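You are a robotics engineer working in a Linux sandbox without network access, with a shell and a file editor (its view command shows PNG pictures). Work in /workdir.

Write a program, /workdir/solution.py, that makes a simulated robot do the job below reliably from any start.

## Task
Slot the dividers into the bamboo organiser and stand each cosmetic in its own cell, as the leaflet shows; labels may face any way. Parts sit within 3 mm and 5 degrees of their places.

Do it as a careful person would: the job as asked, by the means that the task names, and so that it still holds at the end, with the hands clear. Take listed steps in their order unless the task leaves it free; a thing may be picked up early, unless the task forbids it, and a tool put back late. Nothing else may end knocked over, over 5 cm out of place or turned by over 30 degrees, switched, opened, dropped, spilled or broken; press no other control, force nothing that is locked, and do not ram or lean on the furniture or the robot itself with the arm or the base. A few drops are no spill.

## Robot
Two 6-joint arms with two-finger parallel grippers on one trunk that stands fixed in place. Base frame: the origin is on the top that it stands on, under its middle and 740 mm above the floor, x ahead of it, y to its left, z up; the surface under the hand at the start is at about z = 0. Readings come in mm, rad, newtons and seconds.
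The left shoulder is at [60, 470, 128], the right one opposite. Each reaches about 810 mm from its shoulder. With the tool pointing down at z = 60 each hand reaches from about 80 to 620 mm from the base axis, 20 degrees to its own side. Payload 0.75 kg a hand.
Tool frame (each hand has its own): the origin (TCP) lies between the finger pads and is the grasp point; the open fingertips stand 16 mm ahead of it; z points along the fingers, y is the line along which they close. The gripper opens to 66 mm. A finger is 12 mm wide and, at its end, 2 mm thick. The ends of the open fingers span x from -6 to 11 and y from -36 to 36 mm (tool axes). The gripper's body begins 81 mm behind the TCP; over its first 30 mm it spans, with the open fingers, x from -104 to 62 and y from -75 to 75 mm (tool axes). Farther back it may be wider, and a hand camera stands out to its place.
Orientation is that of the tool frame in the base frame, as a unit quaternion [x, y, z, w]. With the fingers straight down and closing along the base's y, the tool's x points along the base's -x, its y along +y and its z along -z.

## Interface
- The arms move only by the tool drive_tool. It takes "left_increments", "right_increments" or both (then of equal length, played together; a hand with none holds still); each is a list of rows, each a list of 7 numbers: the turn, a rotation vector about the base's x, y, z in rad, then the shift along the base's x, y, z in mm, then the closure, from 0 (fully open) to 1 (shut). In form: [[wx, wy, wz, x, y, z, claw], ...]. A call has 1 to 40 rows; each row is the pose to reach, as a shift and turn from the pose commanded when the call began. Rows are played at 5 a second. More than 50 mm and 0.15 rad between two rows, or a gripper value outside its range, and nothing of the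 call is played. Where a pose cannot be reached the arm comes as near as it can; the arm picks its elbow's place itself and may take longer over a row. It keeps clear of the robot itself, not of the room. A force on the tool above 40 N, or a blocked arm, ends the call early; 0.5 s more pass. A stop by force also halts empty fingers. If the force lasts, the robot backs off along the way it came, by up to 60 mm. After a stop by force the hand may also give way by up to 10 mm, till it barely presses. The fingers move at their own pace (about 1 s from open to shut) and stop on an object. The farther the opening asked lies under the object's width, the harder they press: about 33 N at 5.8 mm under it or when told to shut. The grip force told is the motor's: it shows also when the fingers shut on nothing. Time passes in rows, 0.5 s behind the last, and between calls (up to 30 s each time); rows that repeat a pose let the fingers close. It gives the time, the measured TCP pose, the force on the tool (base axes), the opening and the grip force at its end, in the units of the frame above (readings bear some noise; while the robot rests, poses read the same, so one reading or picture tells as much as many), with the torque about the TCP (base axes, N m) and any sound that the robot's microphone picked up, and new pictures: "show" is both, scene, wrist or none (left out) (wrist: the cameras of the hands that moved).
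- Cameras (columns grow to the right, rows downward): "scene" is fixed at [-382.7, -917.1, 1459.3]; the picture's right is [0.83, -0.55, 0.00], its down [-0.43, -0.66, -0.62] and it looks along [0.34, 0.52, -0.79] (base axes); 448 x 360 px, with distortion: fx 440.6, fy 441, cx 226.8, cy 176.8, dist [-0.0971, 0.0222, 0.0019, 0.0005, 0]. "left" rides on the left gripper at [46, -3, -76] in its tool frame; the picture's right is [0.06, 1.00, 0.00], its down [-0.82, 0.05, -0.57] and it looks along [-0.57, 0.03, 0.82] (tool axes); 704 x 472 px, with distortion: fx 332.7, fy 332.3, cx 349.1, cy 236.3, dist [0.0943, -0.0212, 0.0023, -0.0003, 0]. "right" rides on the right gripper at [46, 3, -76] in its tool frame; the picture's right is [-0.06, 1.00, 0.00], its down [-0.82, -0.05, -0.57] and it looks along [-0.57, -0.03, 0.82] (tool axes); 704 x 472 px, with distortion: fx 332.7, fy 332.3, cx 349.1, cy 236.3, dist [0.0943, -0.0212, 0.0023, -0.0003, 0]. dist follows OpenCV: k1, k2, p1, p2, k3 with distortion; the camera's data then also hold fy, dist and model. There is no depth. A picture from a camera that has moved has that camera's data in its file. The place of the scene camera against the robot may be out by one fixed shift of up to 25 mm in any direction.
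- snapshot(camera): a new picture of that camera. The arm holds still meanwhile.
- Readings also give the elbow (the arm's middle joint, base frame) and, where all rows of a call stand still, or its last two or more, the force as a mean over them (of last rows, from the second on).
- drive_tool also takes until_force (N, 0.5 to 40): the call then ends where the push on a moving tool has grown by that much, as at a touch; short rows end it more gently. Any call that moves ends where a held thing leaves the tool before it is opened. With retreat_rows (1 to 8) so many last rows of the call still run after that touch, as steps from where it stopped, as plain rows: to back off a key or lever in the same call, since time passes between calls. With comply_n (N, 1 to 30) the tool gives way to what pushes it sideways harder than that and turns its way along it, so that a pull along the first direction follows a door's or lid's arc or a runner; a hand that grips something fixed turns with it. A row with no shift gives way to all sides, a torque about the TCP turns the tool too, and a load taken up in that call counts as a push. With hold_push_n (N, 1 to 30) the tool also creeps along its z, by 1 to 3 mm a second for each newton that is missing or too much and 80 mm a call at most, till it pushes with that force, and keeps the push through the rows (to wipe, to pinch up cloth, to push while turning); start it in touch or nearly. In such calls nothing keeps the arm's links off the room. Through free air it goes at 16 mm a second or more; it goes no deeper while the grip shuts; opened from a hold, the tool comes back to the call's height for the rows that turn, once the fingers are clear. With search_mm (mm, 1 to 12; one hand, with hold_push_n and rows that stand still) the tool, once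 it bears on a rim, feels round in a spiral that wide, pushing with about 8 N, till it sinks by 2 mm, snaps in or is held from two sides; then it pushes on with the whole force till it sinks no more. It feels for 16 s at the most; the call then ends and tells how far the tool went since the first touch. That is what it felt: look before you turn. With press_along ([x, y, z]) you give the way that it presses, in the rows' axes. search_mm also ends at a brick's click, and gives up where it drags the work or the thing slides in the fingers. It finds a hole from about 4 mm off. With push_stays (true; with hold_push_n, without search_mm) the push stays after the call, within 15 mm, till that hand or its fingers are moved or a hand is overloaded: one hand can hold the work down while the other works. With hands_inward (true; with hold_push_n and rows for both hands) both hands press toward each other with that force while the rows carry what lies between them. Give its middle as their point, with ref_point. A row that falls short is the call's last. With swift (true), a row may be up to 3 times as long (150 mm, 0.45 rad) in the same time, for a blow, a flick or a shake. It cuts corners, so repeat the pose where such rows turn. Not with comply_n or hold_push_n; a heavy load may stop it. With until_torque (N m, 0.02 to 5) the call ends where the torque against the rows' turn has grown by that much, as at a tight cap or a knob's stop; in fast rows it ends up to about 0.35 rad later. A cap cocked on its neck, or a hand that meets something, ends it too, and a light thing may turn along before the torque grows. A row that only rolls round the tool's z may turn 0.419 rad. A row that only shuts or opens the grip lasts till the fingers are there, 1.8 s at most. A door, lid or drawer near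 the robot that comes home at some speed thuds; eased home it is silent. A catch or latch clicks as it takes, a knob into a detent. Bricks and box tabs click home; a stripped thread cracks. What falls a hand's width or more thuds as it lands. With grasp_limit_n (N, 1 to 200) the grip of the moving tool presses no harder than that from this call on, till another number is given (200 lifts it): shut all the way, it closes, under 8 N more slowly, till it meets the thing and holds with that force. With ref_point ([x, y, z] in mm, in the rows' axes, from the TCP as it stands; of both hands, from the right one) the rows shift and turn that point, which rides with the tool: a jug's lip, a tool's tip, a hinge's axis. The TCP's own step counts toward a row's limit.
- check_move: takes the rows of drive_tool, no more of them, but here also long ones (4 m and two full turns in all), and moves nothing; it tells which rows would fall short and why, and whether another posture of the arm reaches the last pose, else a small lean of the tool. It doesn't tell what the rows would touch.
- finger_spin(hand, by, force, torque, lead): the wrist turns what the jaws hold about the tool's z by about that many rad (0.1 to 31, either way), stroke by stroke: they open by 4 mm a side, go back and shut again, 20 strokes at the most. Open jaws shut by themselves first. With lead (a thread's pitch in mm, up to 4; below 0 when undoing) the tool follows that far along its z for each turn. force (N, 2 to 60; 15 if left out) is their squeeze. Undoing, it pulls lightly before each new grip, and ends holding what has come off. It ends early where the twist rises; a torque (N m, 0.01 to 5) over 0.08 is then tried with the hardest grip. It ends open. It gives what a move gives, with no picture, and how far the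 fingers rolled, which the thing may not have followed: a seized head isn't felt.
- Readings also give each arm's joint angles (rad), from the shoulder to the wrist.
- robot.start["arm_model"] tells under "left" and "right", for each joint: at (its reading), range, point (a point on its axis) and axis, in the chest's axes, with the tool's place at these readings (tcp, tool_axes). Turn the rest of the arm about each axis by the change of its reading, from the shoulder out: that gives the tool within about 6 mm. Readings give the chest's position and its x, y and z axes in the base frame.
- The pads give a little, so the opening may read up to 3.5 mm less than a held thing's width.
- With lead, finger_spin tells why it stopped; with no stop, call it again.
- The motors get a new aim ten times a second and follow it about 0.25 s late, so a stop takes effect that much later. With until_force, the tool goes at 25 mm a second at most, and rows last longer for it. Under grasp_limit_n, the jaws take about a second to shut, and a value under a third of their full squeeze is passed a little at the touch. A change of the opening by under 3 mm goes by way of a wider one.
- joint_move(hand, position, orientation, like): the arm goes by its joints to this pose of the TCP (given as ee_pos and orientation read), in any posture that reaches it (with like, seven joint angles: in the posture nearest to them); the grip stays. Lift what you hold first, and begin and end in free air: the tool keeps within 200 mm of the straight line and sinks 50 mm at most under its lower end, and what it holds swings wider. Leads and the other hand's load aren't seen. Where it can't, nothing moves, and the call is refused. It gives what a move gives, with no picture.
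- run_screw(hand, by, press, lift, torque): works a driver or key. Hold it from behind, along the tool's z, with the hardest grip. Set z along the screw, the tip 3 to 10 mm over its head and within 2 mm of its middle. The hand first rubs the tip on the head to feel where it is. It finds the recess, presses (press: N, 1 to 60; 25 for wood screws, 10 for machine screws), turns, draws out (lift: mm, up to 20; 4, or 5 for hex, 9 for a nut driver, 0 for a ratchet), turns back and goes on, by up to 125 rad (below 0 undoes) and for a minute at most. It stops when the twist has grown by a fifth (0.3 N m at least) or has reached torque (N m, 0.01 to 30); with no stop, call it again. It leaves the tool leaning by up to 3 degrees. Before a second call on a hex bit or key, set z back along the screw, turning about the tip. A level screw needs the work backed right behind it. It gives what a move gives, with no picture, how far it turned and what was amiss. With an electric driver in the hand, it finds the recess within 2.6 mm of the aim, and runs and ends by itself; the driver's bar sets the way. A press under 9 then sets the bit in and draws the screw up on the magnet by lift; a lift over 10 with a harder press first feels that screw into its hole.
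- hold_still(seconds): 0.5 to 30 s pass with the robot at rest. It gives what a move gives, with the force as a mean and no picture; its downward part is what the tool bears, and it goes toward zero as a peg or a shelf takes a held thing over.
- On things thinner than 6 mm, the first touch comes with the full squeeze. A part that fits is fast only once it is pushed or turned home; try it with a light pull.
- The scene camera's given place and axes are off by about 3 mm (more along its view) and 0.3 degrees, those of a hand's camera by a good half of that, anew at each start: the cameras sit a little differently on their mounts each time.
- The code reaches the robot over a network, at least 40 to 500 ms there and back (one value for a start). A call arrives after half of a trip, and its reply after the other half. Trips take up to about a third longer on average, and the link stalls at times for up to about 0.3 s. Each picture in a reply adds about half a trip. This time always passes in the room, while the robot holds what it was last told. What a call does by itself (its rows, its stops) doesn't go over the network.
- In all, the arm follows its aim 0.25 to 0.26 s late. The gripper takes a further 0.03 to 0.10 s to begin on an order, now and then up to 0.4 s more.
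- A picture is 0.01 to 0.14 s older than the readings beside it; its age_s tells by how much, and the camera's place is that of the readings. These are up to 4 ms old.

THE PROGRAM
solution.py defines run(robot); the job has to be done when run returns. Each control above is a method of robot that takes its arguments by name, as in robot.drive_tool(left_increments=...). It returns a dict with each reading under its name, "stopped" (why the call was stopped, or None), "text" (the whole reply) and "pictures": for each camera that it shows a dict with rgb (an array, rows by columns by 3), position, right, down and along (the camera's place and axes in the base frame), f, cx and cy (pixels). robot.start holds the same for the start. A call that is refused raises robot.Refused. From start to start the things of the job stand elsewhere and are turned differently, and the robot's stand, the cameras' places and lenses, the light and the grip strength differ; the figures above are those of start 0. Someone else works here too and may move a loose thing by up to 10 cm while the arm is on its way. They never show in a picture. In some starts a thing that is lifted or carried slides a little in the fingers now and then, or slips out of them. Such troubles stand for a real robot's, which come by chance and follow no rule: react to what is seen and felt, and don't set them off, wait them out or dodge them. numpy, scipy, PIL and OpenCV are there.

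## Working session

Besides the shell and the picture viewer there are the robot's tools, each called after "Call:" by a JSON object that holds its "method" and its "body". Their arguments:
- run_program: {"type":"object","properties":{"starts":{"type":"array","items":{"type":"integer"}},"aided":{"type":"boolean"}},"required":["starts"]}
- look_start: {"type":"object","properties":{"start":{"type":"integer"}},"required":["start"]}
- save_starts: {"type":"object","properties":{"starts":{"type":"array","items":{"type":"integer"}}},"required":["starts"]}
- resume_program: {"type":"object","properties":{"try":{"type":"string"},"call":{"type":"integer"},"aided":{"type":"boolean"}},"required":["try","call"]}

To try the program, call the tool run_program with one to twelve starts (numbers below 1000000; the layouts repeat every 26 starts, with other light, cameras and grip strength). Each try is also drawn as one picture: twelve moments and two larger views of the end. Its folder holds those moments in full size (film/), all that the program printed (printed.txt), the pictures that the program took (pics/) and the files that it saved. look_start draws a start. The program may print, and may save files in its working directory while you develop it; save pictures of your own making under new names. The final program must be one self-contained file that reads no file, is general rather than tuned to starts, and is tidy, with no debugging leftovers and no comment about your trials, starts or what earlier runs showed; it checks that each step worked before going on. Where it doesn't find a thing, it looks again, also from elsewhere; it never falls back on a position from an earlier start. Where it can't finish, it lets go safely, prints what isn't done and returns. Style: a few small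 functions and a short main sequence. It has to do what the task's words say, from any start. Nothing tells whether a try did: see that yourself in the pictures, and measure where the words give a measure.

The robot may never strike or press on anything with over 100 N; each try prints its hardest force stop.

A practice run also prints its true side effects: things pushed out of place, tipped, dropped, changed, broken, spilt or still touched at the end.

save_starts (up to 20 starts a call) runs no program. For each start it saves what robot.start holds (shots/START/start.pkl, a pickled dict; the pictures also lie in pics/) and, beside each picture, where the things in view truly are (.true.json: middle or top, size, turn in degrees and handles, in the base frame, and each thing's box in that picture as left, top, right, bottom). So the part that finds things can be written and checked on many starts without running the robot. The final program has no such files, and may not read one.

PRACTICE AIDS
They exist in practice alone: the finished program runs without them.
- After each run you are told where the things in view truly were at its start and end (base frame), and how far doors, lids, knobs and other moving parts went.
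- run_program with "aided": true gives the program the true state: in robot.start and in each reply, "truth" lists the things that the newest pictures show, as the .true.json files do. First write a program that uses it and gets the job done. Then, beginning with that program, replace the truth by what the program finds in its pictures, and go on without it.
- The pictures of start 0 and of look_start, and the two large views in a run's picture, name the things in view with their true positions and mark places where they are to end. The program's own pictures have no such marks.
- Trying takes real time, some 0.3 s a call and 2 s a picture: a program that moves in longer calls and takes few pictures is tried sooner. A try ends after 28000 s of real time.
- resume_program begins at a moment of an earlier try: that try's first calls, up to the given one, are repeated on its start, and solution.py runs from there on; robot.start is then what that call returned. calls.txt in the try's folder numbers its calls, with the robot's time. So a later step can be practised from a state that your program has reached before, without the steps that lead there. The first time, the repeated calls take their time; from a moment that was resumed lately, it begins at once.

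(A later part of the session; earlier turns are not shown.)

View /workdir/v/a.png

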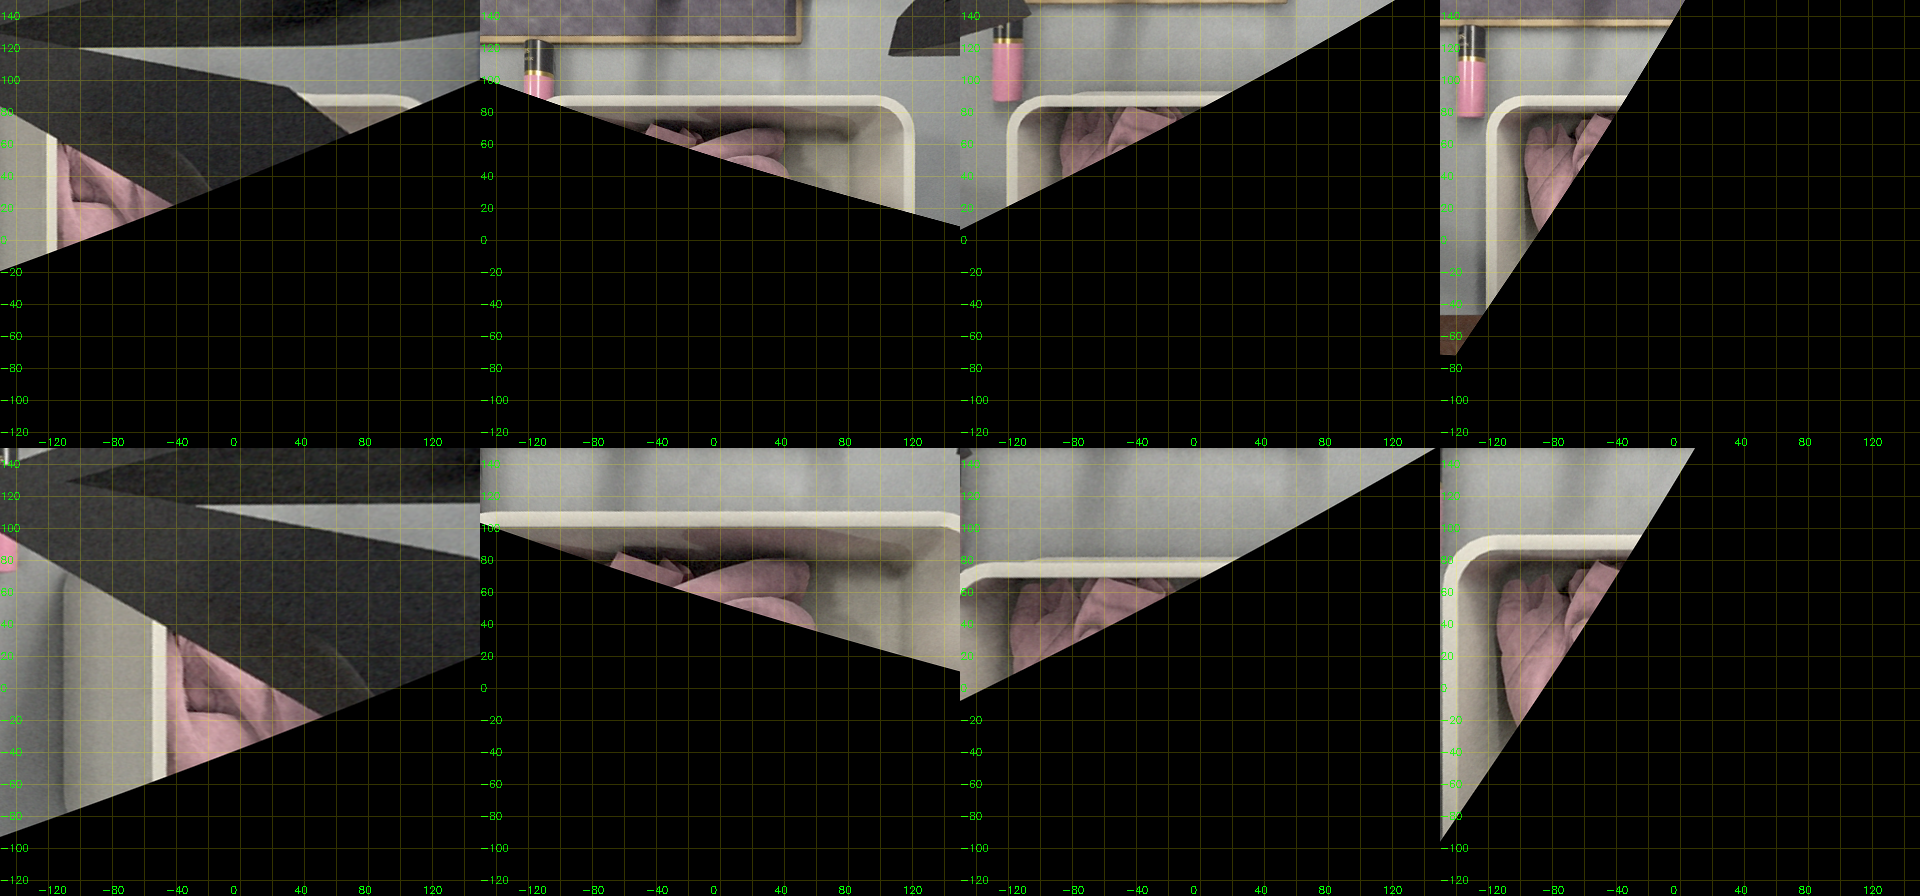

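```bash
cd /workdir && ls -la . src dev runs && cat src/a_core.py src/b_arm.py
```

```text
.:
total 48
drwxr-xr-x  9 agent agent  4096 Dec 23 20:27 .
drwxr-xr-x 22 root  root   4096 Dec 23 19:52 ..
drwxr-xr-x  2 agent agent  4096 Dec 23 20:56 dev
drwxr-xr-x  2 agent agent  4096 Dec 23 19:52 pics
drwxr-xr-x 23 agent agent  4096 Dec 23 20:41 runs
drwxr-xr-x 32 agent agent  4096 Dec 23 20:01 shots
-rw-r--r--  1 agent agent 11238 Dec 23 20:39 solution.py
drwxr-xr-x  2 agent agent  4096 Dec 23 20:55 src
drwxr-xr-x  3 agent agent  4096 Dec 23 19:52 start0
drwxr-xr-x  2 agent agent  4096 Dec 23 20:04 v

dev:
total 70980
drwxr-xr-x 2 agent agent     4096 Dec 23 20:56 .
drwxr-xr-x 9 agent agent     4096 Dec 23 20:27 ..
-rw-r--r-- 1 agent agent     1539 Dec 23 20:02 base_explore.py
-rw-r--r-- 1 agent agent      544 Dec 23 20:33 build.py
-rw-r--r-- 1 agent agent    11093 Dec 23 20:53 calib.pkl
-rw-r--r-- 1 agent agent  6916947 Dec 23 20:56 colours.pkl
-rw-r--r-- 1 agent agent     2907 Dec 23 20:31 cover.py
-rw-r--r-- 1 agent agent     3369 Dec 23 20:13 edge.py
-rw-r--r-- 1 agent agent  1591701 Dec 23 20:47 edges.pkl
-rw-r--r-- 1 agent agent 64002973 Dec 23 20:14 fits.pkl
-rw-r--r-- 1 agent agent     1823 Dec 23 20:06 geo.py
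-rw-r--r-- 1 agent agent     1710 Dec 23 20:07 kin.py
-rw-r--r-- 1 agent agent     3332 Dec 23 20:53 lib.py
-rw-r--r-- 1 agent agent     1298 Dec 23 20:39 m_survey.py
-rw-r--r-- 1 agent agent      796 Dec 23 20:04 mont.py
-rw-r--r-- 1 agent agent     1160 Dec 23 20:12 plot.py
-rw-r--r-- 1 agent agent      586 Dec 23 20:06 t1.py
-rw-r--r-- 1 agent agent     2297 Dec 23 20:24 t10.py
-rw-r--r-- 1 agent agent      350 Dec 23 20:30 t11.py
-rw-r--r-- 1 agent agent     1521 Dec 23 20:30 t12.py
-rw-r--r-- 1 agent agent      670 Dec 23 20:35 t13.py
-rw-r--r-- 1 agent agent      634 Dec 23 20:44 t14.py
-rw-r--r-- 1 agent agent      910 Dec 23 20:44 t15.py
-rw-r--r-- 1 agent agent      945 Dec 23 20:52 t16.py
-rw-r--r-- 1 agent agent      656 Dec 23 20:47 t17.py
-rw-r--r-- 1 agent agent     2955 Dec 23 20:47 t18.py
-rw-r--r-- 1 agent agent     2166 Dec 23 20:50 t19.py
-rw-r--r-- 1 agent agent      572 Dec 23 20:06 t2.py
-rw-r--r-- 1 agent agent     1129 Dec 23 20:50 t20.py
-rw-r--r-- 1 agent agent      967 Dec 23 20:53 t21.py
-rw-r--r-- 1 agent agent     2149 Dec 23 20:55 t22.py
-rw-r--r-- 1 agent agent     1771 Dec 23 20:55 t23.py
-rw-r--r-- 1 agent agent      947 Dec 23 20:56 t24.py
-rw-r--r-- 1 agent agent      605 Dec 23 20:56 t25.py
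-rw-r--r-- 1 agent agent      769 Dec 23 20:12 t3.py
-rw-r--r-- 1 agent agent      868 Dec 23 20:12 t4.py
-rw-r--r-- 1 agent agent     1222 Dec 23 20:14 t5.py
-rw-r--r-- 1 agent agent     1772 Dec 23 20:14 t6.py
-rw-r--r-- 1 agent agent     2489 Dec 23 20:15 t7.py
-rw-r--r-- 1 agent agent     2208 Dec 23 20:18 t8.py
-rw-r--r-- 1 agent agent      551 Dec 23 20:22 t9.py
-rw-r--r-- 1 agent agent     1572 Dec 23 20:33 wrap.py

runs:
total 92
drwxr-xr-x 23 agent agent 4096 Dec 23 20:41 .
drwxr-xr-x  9 agent agent 4096 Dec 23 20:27 ..
drwxr-xr-x  3 agent agent 4096 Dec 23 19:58 002_start1
drwxr-xr-x  4 agent agent 4096 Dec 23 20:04 004_start0
drwxr-xr-x  4 agent agent 4096 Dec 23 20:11 005_start0
drwxr-xr-x  4 agent agent 4096 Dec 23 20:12 005_start12
drwxr-xr-x  4 agent agent 4096 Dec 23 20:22 006_start12
drwxr-xr-x  4 agent agent 4096 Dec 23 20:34 007_start0
drwxr-xr-x  4 agent agent 4096 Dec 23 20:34 007_start17
drwxr-xr-x  4 agent agent 4096 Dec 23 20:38 008_start0
drwxr-xr-x  4 agent agent 4096 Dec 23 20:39 008_start17
drwxr-xr-x  4 agent agent 4096 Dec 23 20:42 009_start1
drwxr-xr-x  4 agent agent 4096 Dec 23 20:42 009_start10
drwxr-xr-x  4 agent agent 4096 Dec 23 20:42 009_start11
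drwxr-xr-x  4 agent agent 4096 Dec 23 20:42 009_start14
drwxr-xr-x  4 agent agent 4096 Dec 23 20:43 009_start15
drwxr-xr-x  4 agent agent 4096 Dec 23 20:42 009_start19
drwxr-xr-x  4 agent agent 4096 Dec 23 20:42 009_start2
drwxr-xr-x  4 agent agent 4096 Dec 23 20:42 009_start20
drwxr-xr-x  4 agent agent 4096 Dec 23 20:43 009_start21
drwxr-xr-x  4 agent agent 4096 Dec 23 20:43 009_start23
drwxr-xr-x  4 agent agent 4096 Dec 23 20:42 009_start4
drwxr-xr-x  4 agent agent 4096 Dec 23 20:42 009_start6

src:
total 40
drwxr-xr-x 2 agent agent 4096 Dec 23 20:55 .
drwxr-xr-x 9 agent agent 4096 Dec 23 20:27 ..
-rw-r--r-- 1 agent agent 2004 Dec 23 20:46 a_core.py
-rw-r--r-- 1 agent agent 7397 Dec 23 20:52 b_arm.py
-rw-r--r-- 1 agent agent 7018 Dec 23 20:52 c_vision.py
-rw-r--r-- 1 agent agent 3881 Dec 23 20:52 d_kit.py
-rw-r--r-- 1 agent agent 4113 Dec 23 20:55 e_things.py
"""Build the make-up organiser as its leaflet shows: dividers first, then the cosmetics row by row.

Lengths are in mm. A pose is a 4 x 4 matrix in the base frame; most helpers take stacks of them.
"""
import cv2
import numpy as np
from numpy.linalg import inv, norm
from scipy.optimize import least_squares
from scipy.spatial.transform import Rotation


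class Trouble(Exception):
    """A step did not work out."""


# ---------------------------------------------------------------- poses

def shift(x=0.0, y=0.0, z=0.0):
    x, y, z = np.broadcast_arrays(x, y, z)
    pose = np.tile(np.eye(4), x.shape + (1, 1))
    pose[..., :3, 3] = np.stack([x, y, z], -1)
    return pose


def turn(axis, angle):
    i, j = {"x": (1, 2), "y": (2, 0), "z": (0, 1)}[axis]
    pose = np.tile(np.eye(4), np.shape(angle) + (1, 1))
    pose[..., i, i] = pose[..., j, j] = np.cos(angle)
    pose[..., j, i], pose[..., i, j] = np.sin(angle), -np.sin(angle)
    return pose


def flat(x, y, yaw, z=0.0):
    return shift(x, y, z) @ turn("z", yaw)


def twist(step):
    """The pose of a rotation vector followed by a shift."""
    step = np.asarray(step, float)
    pose = shift(*np.moveaxis(step[..., 3:], -1, 0))
    pose[..., :3, :3] = Rotation.from_rotvec(step[..., :3].reshape(-1, 3)).as_matrix().reshape(step.shape[:-1] + (3, 3))
    return pose


def step_between(start, end):
    """Rotation vector and shift, in base axes, that lead from one pose to another."""
    rotation = Rotation.from_matrix(end[:3, :3] @ start[:3, :3].T).as_rotvec()
    return np.r_[rotation, end[:3, 3] - start[:3, 3]]


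def stepped(pose, step):
    moved = twist(step)
    moved[:3, :3], moved[:3, 3] = moved[:3, :3] @ pose[:3, :3], pose[:3, 3] + step[3:]
    return moved


def carry(pose, points):
    return np.asarray(points, float) @ np.swapaxes(pose[..., :3, :3], -1, -2) + pose[..., None, :3, 3]


def unit(vectors):
    return vectors / (norm(vectors, axis=-1, keepdims=True) + 1e-12)


deg = np.radians
DOWN = turn("y", np.pi)

# ---------------------------------------------------------------- arms

UPPER_ARM, FOREARM, HAND, OPENING = shift(59.55, 0, 300), 300.0, 199.7, 66.0
JOINT_LOW = np.array([-2.95, -1.7, 0.36, -2.0, 0.35, -2.95])
JOINT_HIGH = np.array([2.95, 1.17, 2.95, 2.0, 2.13, 2.95])
FRICTION = np.array([0.0045, 0.011, 0.0055, 0.0015, 0.001, 0.005])
LEVER = np.array([200.0, 200.0, 200.0, 1.0, 1.0, 1.0])
# How far an arm may differ from its readings: joint offsets, then the seats of its base, its hand and its camera.
ARM_DOUBT = np.r_[0.015, 0.007, 0.005, 0.04, 0.03, 0.04, 0.005, 0.005, 1e-4, 2, 2, 3,
                  0.002, 0.002, 1e-4, 0.8, 0.8, 1.2, 0.003, 0.003, 0.003, 1.5, 1.5, 2.5]


class Arm:
    """One arm. Joint angles are always the motors' readings; poses are true ones unless called as read."""

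    def __init__(self, robot, side):
        self.robot, self.side, self.sign = robot, side, 1 if side == "right" else -1
        self.shoulder, self.error, self.closure = shift(60, -470 * self.sign, 128), np.zeros(24), 0.0
        self.read(robot.start)
        self.mount = inv(self.as_read(self.q)) @ camera_pose(robot.start["pictures"][side])
        self.aim = self.as_read(self.q - self.sag(self.q))

    def links(self, q, error=None):
        """Poses of the elbow, the wrist and the tool."""
        error = self.error if error is None else error
        q, sign, base = np.moveaxis(q + error[..., :6], -1, 0), self.sign, self.shoulder @ twist(error[..., 6:12])
        elbow = base @ turn("z", sign * q[0]) @ turn("y", q[1]) @ UPPER_ARM @ turn("y", q[2])
        wrist = elbow @ shift(z=FOREARM) @ turn("z", sign * q[3]) @ turn("y", q[4])
        return elbow, wrist, wrist @ turn("z", sign * q[5]) @ shift(z=HAND) @ twist(error[..., 12:18])

    def tool_at(self, q):
        return self.links(q)[2]

    def as_read(self, q):
        return self.links(q, np.zeros(24))[2]

    @property
    def tool(self):
        return self.tool_at(self.q)

    def joints_for(self, tool):
        tool = inv(self.shoulder @ twist(self.error[6:12])) @ tool @ inv(twist(self.error[12:18]))
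        x, y, z = np.moveaxis(tool[..., :3, 3] - HAND * tool[..., :3, 2], -1, 0)
        upper, crank = norm(UPPER_ARM[:3, 3]), np.arctan2(UPPER_ARM[0, 3], UPPER_ARM[2, 3])
        bend = np.arccos(np.clip((x * x + y * y + z * z - upper ** 2 - FOREARM ** 2) / (2 * upper * FOREARM), -1, 1))
        waist = np.arctan2(y, x)
        lean = np.arctan2(np.hypot(x, y), z) - np.arctan2(FOREARM * np.sin(bend), upper + FOREARM * np.cos(bend))
        rest = turn("y", -lean - bend) @ turn("z", -waist) @ tool
        return np.stack([self.sign * waist, lean - crank, bend + crank,
                         self.sign * np.arctan2(rest[..., 1, 2], rest[..., 0, 2]),
                         np.arccos(np.clip(rest[..., 2, 2], -1, 1)),
                         self.sign * np.arctan2(rest[..., 2, 1], -rest[..., 2, 0])], -1) - self.error[:6]

    def sag(self, q):
        """How far the soft joints give under the arm's own weight."""
        outward = [np.cos(q[0]), self.sign * np.sin(q[0]), 0]
        elbow, wrist, tool = ((link - self.shoulder)[:3, 3] @ outward for link in self.links(q, np.zeros(24)))
        outer = 0.45 * (elbow + wrist) + 0.5 * wrist + 0.4 * tool
        return np.array([0, 2.7e-5 * (0.4 * elbow + outer), 1.9e-5 * (outer - 1.8 * elbow), 0, 0, 0])

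    def read(self, reply):
        tool = shift(*reply[self.side + "_ee_pos"])
        tool[:3, :3] = Rotation.from_quat(reply[self.side + "_orientation"]).as_matrix()
        self.q = np.delete(reply[self.side + "_joint angles"], 2)
        self.refine(tool)
        self.gap, self.force = reply[self.side + "_finger_gap"], np.array(reply[self.side + "_force"])

    def refine(self, tool):
        """Correct the coarse joint angles by the finer reading of the tool's pose."""
        here = self.as_read(self.q)
        slopes = np.array([step_between(here, near) for near in self.as_read(self.q + 1e-4 * np.eye(6))]) * LEVER / 1e-4
        self.q = self.q + np.linalg.solve(slopes @ slopes.T + 1e4 * np.eye(6), slopes @ (step_between(here, tool) * LEVER))

    def look(self):
        picture = self.robot.snapshot(camera=self.side)["pictures"][self.side]
        self.refine(camera_pose(picture) @ inv(self.mount))
        return View(self, picture)

    def send(self, aims, closures, **options):
        """Play commanded poses; raises Trouble if the robot ends the call early."""
        for first in range(0, len(aims), 40):
            part = list(zip(aims, closures))[first:first + 40]
            rows = [[*map(float, step_between(self.aim, aim)), float(closure)] for aim, closure in part]
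            reply = self.robot.drive_tool(**{self.side + "_increments": rows}, **options)
            self.read(reply)
            self.aim, self.closure = part[-1]
            if reply["stopped"] or "out of reach" in reply["text"]:
                self.aim = self.as_read(self.q - self.sag(self.q))
                raise Trouble(f"the {self.side} arm stopped short ({reply['stopped'] or 'out of reach'})")

    def follow(self, path, pace=30.0, learn=0.5):
        """Go through joint angles at pace mm a row, pushing through the joints' friction and then easing off.

        The share learn of the miss at the end is put down to an error in the commanded pose.
        """
        corners = np.vstack([self.q, path])
        fine = np.vstack([corners[:1], *(np.linspace(a, b, 11)[1:] for a, b in zip(corners, corners[1:]))])
        travel = norm(np.diff(self.tool_at(fine)[:, :3, 3], axis=0), axis=1)
        length = np.r_[0, np.cumsum(np.maximum(travel, 220 * norm(np.diff(fine, axis=0), axis=1)) + 1e-9)]
        stops = np.linspace(0, length[-1], int(length[-1] / pace) + 2)
        way = np.stack([np.interp(stops, length, angles) for angles in fine.T], 1)
        goals = list(zip(way[1:], FRICTION * np.clip(np.diff(way, axis=0) / 0.001, -1, 1)))
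        goals += [goals[-1]] * 2 + [(way[-1], 0)]
        self.send([self.as_read(q - self.sag(q) + push) for q, push in goals], [self.closure] * len(goals))
        miss = step_between(self.as_read(way[-1]), self.as_read(self.q))
        self.aim = stepped(self.aim, learn * miss)
        return miss

    def line(self, goal, start=None):
        """Joint angles along the straight way to a tool pose."""
        start = self.tool if start is None else start
        step = step_between(start, goal)
        count = int(norm(step * LEVER) / 15) + 1
        return self.joints_for(np.array([stepped(start, step * k / count) for k in range(1, count + 1)]))

    def glide(self, goal, pace=15.0, learn=0.5):
        return self.follow(self.line(goal), pace, learn)

    def settle(self, goal, within=1.0, tries=6):
        """Repeat the move to a tool pose until the readings agree with it."""
        for _ in range(tries):
            if norm(step_between(goal, self.tool) * LEVER * [0.4, 0.4, 0.4, 1, 1, 1]) < within:
                return
            self.glide(goal)

    def set_gap(self, gap, rows=1):
        """Open or shut the fingers without moving the hand."""
        closures = np.linspace(self.closure, np.clip(1 - gap / OPENING, 0, 1), rows + 1)[1:]
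        self.send([self.aim] * (rows + 1), [*closures, closures[-1]])


def slack(q):
    """How far joint angles stay inside their useful range."""
    return np.minimum(q - JOINT_LOW, JOINT_HIGH - q).min(-1)
```

```bash
cd /workdir && cat src/c_vision.py src/d_kit.py src/e_things.py
```

```text
# ---------------------------------------------------------------- pictures

# A finger as its camera sees it, in the tool's frame with y counted from the pad.
FINGER = np.array([(-25.7, 6.8, -50.5), (-1.2, 0, 16.6), (9.1, 0, 16.8), (12.3, 11.1, -2.8),
                   (15.5, 22, -22), (32.5, 60, -53.5), (0, 60, -90), (-33, 9, -70)])


def camera_pose(picture):
    pose = shift(*picture["position"])
    pose[:3, :3] = Rotation.from_matrix(np.transpose([picture[axis] for axis in ("right", "down", "along")])).as_matrix()
    return pose


class View:
    """A picture from a hand's camera, with the arm's state when it was taken."""

    def __init__(self, arm, picture):
        self.arm, self.q, self.gap = arm, arm.q, arm.gap
        self.mount = inv(arm.as_read(arm.q)) @ camera_pose(picture)
        self.rgb, self.dist = np.asarray(picture["rgb"], np.float32), picture["dist"]
        self.focus, self.centre = np.array([picture["f"], picture["fy"]]), np.array([picture["cx"], picture["cy"]])
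        self.align()

    def align(self):
        """Place the camera, and mask the fingers, by what is known of the arm."""
        self.camera, self.tool = self.camera_for(self.arm.error), self.arm.tool_at(self.q)
        self.free = np.ones(self.rgb.shape[:2], np.uint8)
        for finger in self.fingers():
            rim = np.linspace(finger, np.roll(finger, -1, 0), 8, axis=1).reshape(-1, 3)
            cv2.fillPoly(self.free, [self.project(carry(self.tool, rim)).astype(np.int32)], 0)
        self.free = cv2.erode(self.free, np.ones((9, 9)), borderType=cv2.BORDER_CONSTANT, borderValue=0)

    def fingers(self):
        return [(FINGER + (0, self.gap / 2, 0)) * (1, side, 1) for side in (-1, 1)]

    def camera_for(self, error):
        return self.arm.links(self.q, error)[2] @ self.mount @ twist(error[..., 18:])

    def pixels(self, points):
        """Project points of the camera's frame; those far outside its view land far outside the picture."""
        depth = np.maximum(points[..., 2], 0.6 * np.hypot(points[..., 0], points[..., 1]) + 1e-3)
        x, y = points[..., 0] / depth, points[..., 1] / depth
        (k1, k2, p1, p2), r = self.dist[:4], x * x + y * y
        gain = 1 + k1 * r + k2 * r * r + 2 * (p1 * y + p2 * x)
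        return np.stack([x * gain + p2 * r, y * gain + p1 * r], -1) * self.focus + self.centre

    def project(self, points):
        return self.pixels(carry(inv(self.camera), points))

    def shows(self, points):
        """Which points of the camera's frame are in the picture and clear of the fingers."""
        return sample(self.free, self.pixels(points)) > 0


def sample(image, pixels):
    """Interpolated values of an image at any array of pixels; zero outside it."""
    count = pixels.size // 2
    grid = np.zeros((count // 1024 + 1, 1024, 2), np.float32)
    grid.reshape(-1, 2)[:count] = pixels.reshape(-1, 2)
    values = cv2.remap(image, grid, None, cv2.INTER_LINEAR)
    return values.reshape(-1, *image.shape[2:])[:count].reshape(pixels.shape[:-1] + image.shape[2:])


# ---------------------------------------------------------------- fitting outlines
# An outline is a list of marks; a mark is three points: on the edge, a little along it, a little inside.

def edge(start, end, inward, step=5.0):
    start, end = np.array(start, float), np.array(end, float)
    count = int(norm(end - start) / step) + 1
    points = start + (end - start) * ((np.arange(count) + 0.5) / count)[:, None]
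    return np.stack([points, points + 0.1 * unit(end - start), points + 0.1 * np.array(inward)], 1)


def rectangle(half_x, half_y, z, sense=1, step=5.0):
    return np.vstack([edge((k * half_x, -half_y, z), (k * half_x, half_y, z), (-k * sense, 0, 0), step) for k in (-1, 1)]
                     + [edge((-half_x, k * half_y, z), (half_x, k * half_y, z), (0, -k * sense, 0), step) for k in (-1, 1)])


def placed(pose, outline):
    return carry(pose, outline.reshape(-1, 3)).reshape(pose.shape[:-2] + outline.shape)


def woodiness(colours):
    return colours @ np.array([1.0, 0.0, -0.5], np.float32)


def any_change(colours):
    return norm(colours, axis=-1) * 0.7


def find_edges(view, marks, reach, contrast):
    """Normals of the projected marks, how far along them the nearest strong edge lies, and how much it counts."""
    at, ahead, inside = np.moveaxis(view.pixels(marks), 1, 0)
    along = unit(ahead - at)
    normal = along[:, ::-1] * [-1, 1]
    normal *= np.sign(((inside - at) * normal).sum(1))[:, None]
    steps = np.arange(-reach - 1, reach + 1.1, 0.5)
    strip = at[:, None, None] + steps[:, None, None] * normal[:, None, None] + np.arange(-2, 3)[:, None] * along[:, None, None]
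    profile = sample(view.rgb, strip).mean(2)
    rise, steps = contrast(profile[:, 4:] - profile[:, :-4]), steps[2:-2]
    peak = np.argmax(rise * np.exp(-0.5 * (steps / reach) ** 2), 1)
    inner = np.clip(peak, 1, len(steps) - 2)
    before, top, after = (rise[np.arange(len(at)), inner + k] for k in (-1, 0, 1))
    miss = steps[inner] + 0.25 * np.clip((before - after) / np.minimum(before - 2 * top + after, -1e-6), -2, 2)
    return normal, miss, np.clip((top - 5) / 20, 0, 1) * (peak == inner)


def fit_edges(sights, prior, spread, reaches, contrast, start=None):
    """Fit parameters to the edges in pictures, looking ever nearer. Returns them, their doubt and the share of edges met.

    A sight is (view, outline, used, shows): outline maps stacks of the used parameters to marks in the
    camera's frame, and shows tells which of their points can be seen.
    """
    spread = np.asarray(spread, float)
    state = np.zeros(len(prior)) if start is None else (start - prior) / spread
    for reach in reaches:
        slopes, misses, weights = [], [], []
        for view, outline, used, shows in sights:
            marks = outline((prior + state * spread)[used] + np.eye(len(used) + 1, len(used), -1) * 1e-3 * spread[used])
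            marks = marks[:, shows(marks[0, :, 0])]
            normal, miss, weight = find_edges(view, marks[0], reach, contrast)
            at, slope = view.pixels(marks[:, :, 0]), np.zeros((len(miss), len(prior)))
            slope[:, used] = ((at[1:] - at[0]) * normal).sum(-1).T * 1e3
            slopes.append(slope), misses.append(miss), weights.append(weight)
        slope, miss, weight = map(np.concatenate, (slopes, misses, weights))
        step, noise = np.zeros(len(prior)), 0.25 * reach + 0.3
        for width in (2, 1.4, 1, 1):
            trust = weight / (1 + ((miss - slope @ step) / (width * noise)) ** 2) ** 2 / noise ** 2
            firmness = slope.T @ (slope * trust[:, None]) + np.eye(len(prior))
            step = np.linalg.solve(firmness, slope.T @ (trust * miss) - state)
        state = state + step
    met = (weight > 0.15) & (np.abs(miss - slope @ step) < 1.2)
    shares = [part.sum() / (len(part) + 5) for part in np.split(met, np.cumsum([len(m) for m in misses])[:-1])]
    return prior + state * spread, np.sqrt(np.diag(inv(firmness))) * spread, np.array(shares)
# ---------------------------------------------------------------- the organiser and the calibration

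FELT, FLOOR, RIM, PITCH = 8.0, 16.0, 48.0, 44.0
TRAY_OUTLINE = np.vstack([rectangle(72.1, 94.1, RIM), rectangle(63.9, 85.9, RIM, -1)])
BOARD_OUTLINE = rectangle(139.2, 359.4, 7.4, -1)


def spot_tray(view):
    """Search a picture for the organiser's rim; returns its rough pose in the camera's frame."""
    across = np.arange(-300, 300, 2.0)
    grid = np.stack(np.broadcast_arrays(across, across[:, None], RIM), -1)
    x, y = np.abs(np.meshgrid(np.arange(-80, 81, 2.0), np.arange(-102, 103, 2.0)))
    depth = np.maximum(x - 68, y - 90)
    template = ((np.abs(depth) <= 4) - 0.5 * (np.abs(depth) <= 10)).astype(np.float32)
    wood, best = woodiness(view.rgb) * view.free, (-np.inf, None)
    for plane in flat(320, 0, deg(np.arange(-15, 16, 3.0))[:, None], np.arange(-30, 31, 10.0)).reshape(-1, 4, 4):
        rectified = sample(wood, view.project(carry(plane, grid)))
        _, score, _, (column, row) = cv2.minMaxLoc(cv2.matchTemplate(rectified, template, cv2.TM_CCORR))
        if score > best[0]:
            best = score, plane @ shift(across[column] + 80, across[row] + 102)
    return inv(view.camera) @ best[1]


def lock_on(view):
    """The organiser's pose in the camera's frame, or None if the picture does not show it."""
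    rough = spot_tray(view) @ shift(z=RIM)
    sight = view, lambda p: placed(rough @ twist(p) @ shift(z=-RIM), TRAY_OUTLINE), np.arange(6), view.shows
    step, _, share = fit_edges([sight], np.zeros(6), [0.06] * 3 + [10] * 3, (10, 7, 5, 3, 2), woodiness)
    note("lock", view.arm.side, step, share)
    return rough @ twist(step) @ shift(z=-RIM) if share[0] > 0.6 else None


def finger_sight(view, used):
    """The fingers' own edges, which tell how the camera sits on the hand."""
    marks = np.vstack([np.vstack([edge(0.6 * a + 0.4 * b, b, (0, -a[1], 0), 4), edge(b, c, (0, -a[1], 0), 3), edge(c, d, (30, 0, 0), 4)])
                       for a, b, c, d, *_ in view.fingers()])
    return view, lambda p: placed(inv(view.arm.mount @ twist(p)), marks), used, lambda points: np.full(len(points), True)


def calibrate(arms, views):
    """Find how both arms differ from their readings, along with the poses of the organiser and its board."""
    prior = np.r_[np.zeros(48), 320, 0, 0, 20, 0, 0]
    spread = np.r_[ARM_DOUBT, ARM_DOUBT, 200, 200, 0.2, 3, 3, 0.01]

    def sight(view):
        def outline(p):
            tray = inv(view.camera_for(p[:, :24])) @ flat(*p[:, 24:27].T)
            return np.concatenate([placed(tray, TRAY_OUTLINE), placed(tray @ flat(*p[:, 27:].T), BOARD_OUTLINE)], 1)
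        return view, outline, np.r_[24 * arms.index(view.arm) + np.arange(24), 48:54], view.shows

    def first_lock(arm):
        for view in views:
            if view.arm is arm and (pose := lock_on(view)) is not None:
                return sight(view), placed(pose, TRAY_OUTLINE)[::20, 0]
        raise Trouble(f"the {arm.side} camera does not find the organiser")

    def mismatch(state):
        p = prior + state * spread
        return np.r_[np.ravel([outline(p[None, used])[0, ::20, 0][:len(rim)] - rim for (_, outline, used, _), rim in locks]), state]

    locks = [first_lock(arm) for arm in arms]
    start = prior + least_squares(mismatch, np.zeros(54)).x * spread
    sights = [sight(view) for view in views] + [finger_sight(view, 24 * arms.index(view.arm) + np.arange(18, 24)) for view in views]
    found, doubt, shares = fit_edges(sights, prior, spread, (14, 12, 10, 7, 5, 3, 2, 2), woodiness, start)
    note("calibration", np.degrees(found[[0, 1, 2, 3, 4, 5, 24, 25, 26, 27, 28, 29]]), found[48:], shares)
    for arm, error in zip(arms, found[:48].reshape(2, 24)):
        arm.error = error
    for view in views:
        view.align()
    return flat(*found[48:51]), flat(*found[48:51]) @ flat(*found[51:])
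# ---------------------------------------------------------------- things

def lipstick(colour):
    return [(1.3, 26.2, 10.6, 10.7, "black"), (26.4, 75.6, 10.8, 10.8, colour)]


def varnish(colour):
    return [(1.3, 29.8, 13.9, 14.3, colour), (29.8, 38.5, 14.3, 9.1, colour), (38.5, 73.6, 9.1, 7.9, "white")]


# In the leaflet's order: rows from the back, each from the left. A section has two heights, their radii and a colour.
COSMETICS = {
    "primer": [(1.1, 66.3, 15.8, 15.8, "beige"), (69.7, 99.8, 12.6, 12.4, "gold")],
    "face mist": [(1.5, 78.7, 14.8, 14.8, "teal"), (83.6, 107.7, 10.3, 9.8, "silver")],
    "lip gloss": [(1, 56.5, 10.6, 10.7, "purple"), (56.6, 97.7, 11, 10.6, "silver")],
    "kabuki brush": [(1.2, 54, 14.4, 14.7, "black"), (56, 77.8, 13.6, 17.2, "brown"), (77.8, 88.7, 17.2, 10.7, "brown")],
    "red lipstick": lipstick("red"), "pink lipstick": lipstick("pink"), "orange lipstick": lipstick("orange"),
    "blush stick": [(1.2, 23, 14.4, 14.4, "white"), (23, 69.6, 14.4, 14.4, "white")],
    "blue nail varnish": varnish("blue"), "green nail varnish": varnish("green"), "yellow nail varnish": varnish("yellow")}


class Block:
    """A box-shaped thing; its pose is that of the middle of its underside."""

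    def __init__(self, name, pose, size):
        self.name, self.pose, self.half = name, pose, np.array(size) / 2

    def distance(self, points):
        beyond = np.abs(carry(inv(self.pose), points) - (0, 0, self.half[2])) - self.half
        return norm(np.maximum(beyond, 0), axis=-1) + np.minimum(beyond.max(-1), 0)


class Round:
    """A thing turned about its z axis; its pose is that of the middle of its foot."""

    def __init__(self, name, pose, sections):
        self.name, self.pose, self.sections = name, pose, sections
        self.height, self.radius = sections[-1][1], max(max(section[2:4]) for section in sections)

    def distance(self, points):
        x, y, z = np.moveaxis(carry(inv(self.pose), points), -1, 0)
        off_axis, nearest = np.hypot(x, y), np.inf
        for low, high, lower, upper, _ in self.sections:
            out, past = off_axis - np.interp(z, (low, high), (lower, upper)), np.maximum(low - z, z - high)
            nearest = np.minimum(nearest, np.hypot(np.maximum(out, 0), np.maximum(past, 0)) + np.minimum(np.maximum(out, past), 0))
        return nearest

    def outline(self, pose):
        """Marks on the flanks and rings for a stack of poses in the camera's frame."""
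        eye, marks = inv(pose)[:, :3, 3], []
        facing, away = np.arctan2(eye[:, 1:2], eye[:, :1]), np.hypot(eye[:, 1:2], eye[:, :1])
        for low, high, lower, upper, _ in self.sections:
            slope, z = (upper - lower) / (high - low), np.arange(low + 3, high - 1, 4.0)
            flank = np.arccos(np.clip((lower + slope * (eye[:, 2:] - low)) / away, -1, 1))
            marks += [around(facing + side * flank, lower + slope * (z - low), z, 0, slope, 1) for side in (-1, 1)]
            ring = facing + np.linspace(-np.pi, np.pi, 16, endpoint=False)
            marks += [around(ring, radius, level, 1 / radius, 0, 0) for radius, level in ((lower, low), (upper, high))]
        marks = np.concatenate(marks, 1)
        return carry(pose, marks.reshape(len(pose), -1, 3)).reshape(marks.shape)


def around(angle, radius, z, *along):
    """Marks at cylinder coordinates, on edges that run along the given change of those."""
    steps = 0.1 * np.array([(0, 0, 0), along, (0, -1, 0)])
    angle, radius, z = (value[..., None] + step for value, step in zip(np.broadcast_arrays(angle, radius, z), steps.T))
    return np.stack([radius * np.cos(angle), radius * np.sin(angle), z], -1)


def clearance(things, points):
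    return np.min([thing.distance(points) for thing in things] + [np.full(points.shape[:-1], 999.0)], 0)


def in_sight(view, points, things):
    """Which points a picture shows, unhidden by the things."""
    rays = points[:, None] + unit(view.camera[:3, 3] - points)[:, None] * np.geomspace(2.5, 170, 20)[:, None]
    return view.shows(carry(inv(view.camera), points)) & (clearance(things, rays).min(1) > -0.3)
```

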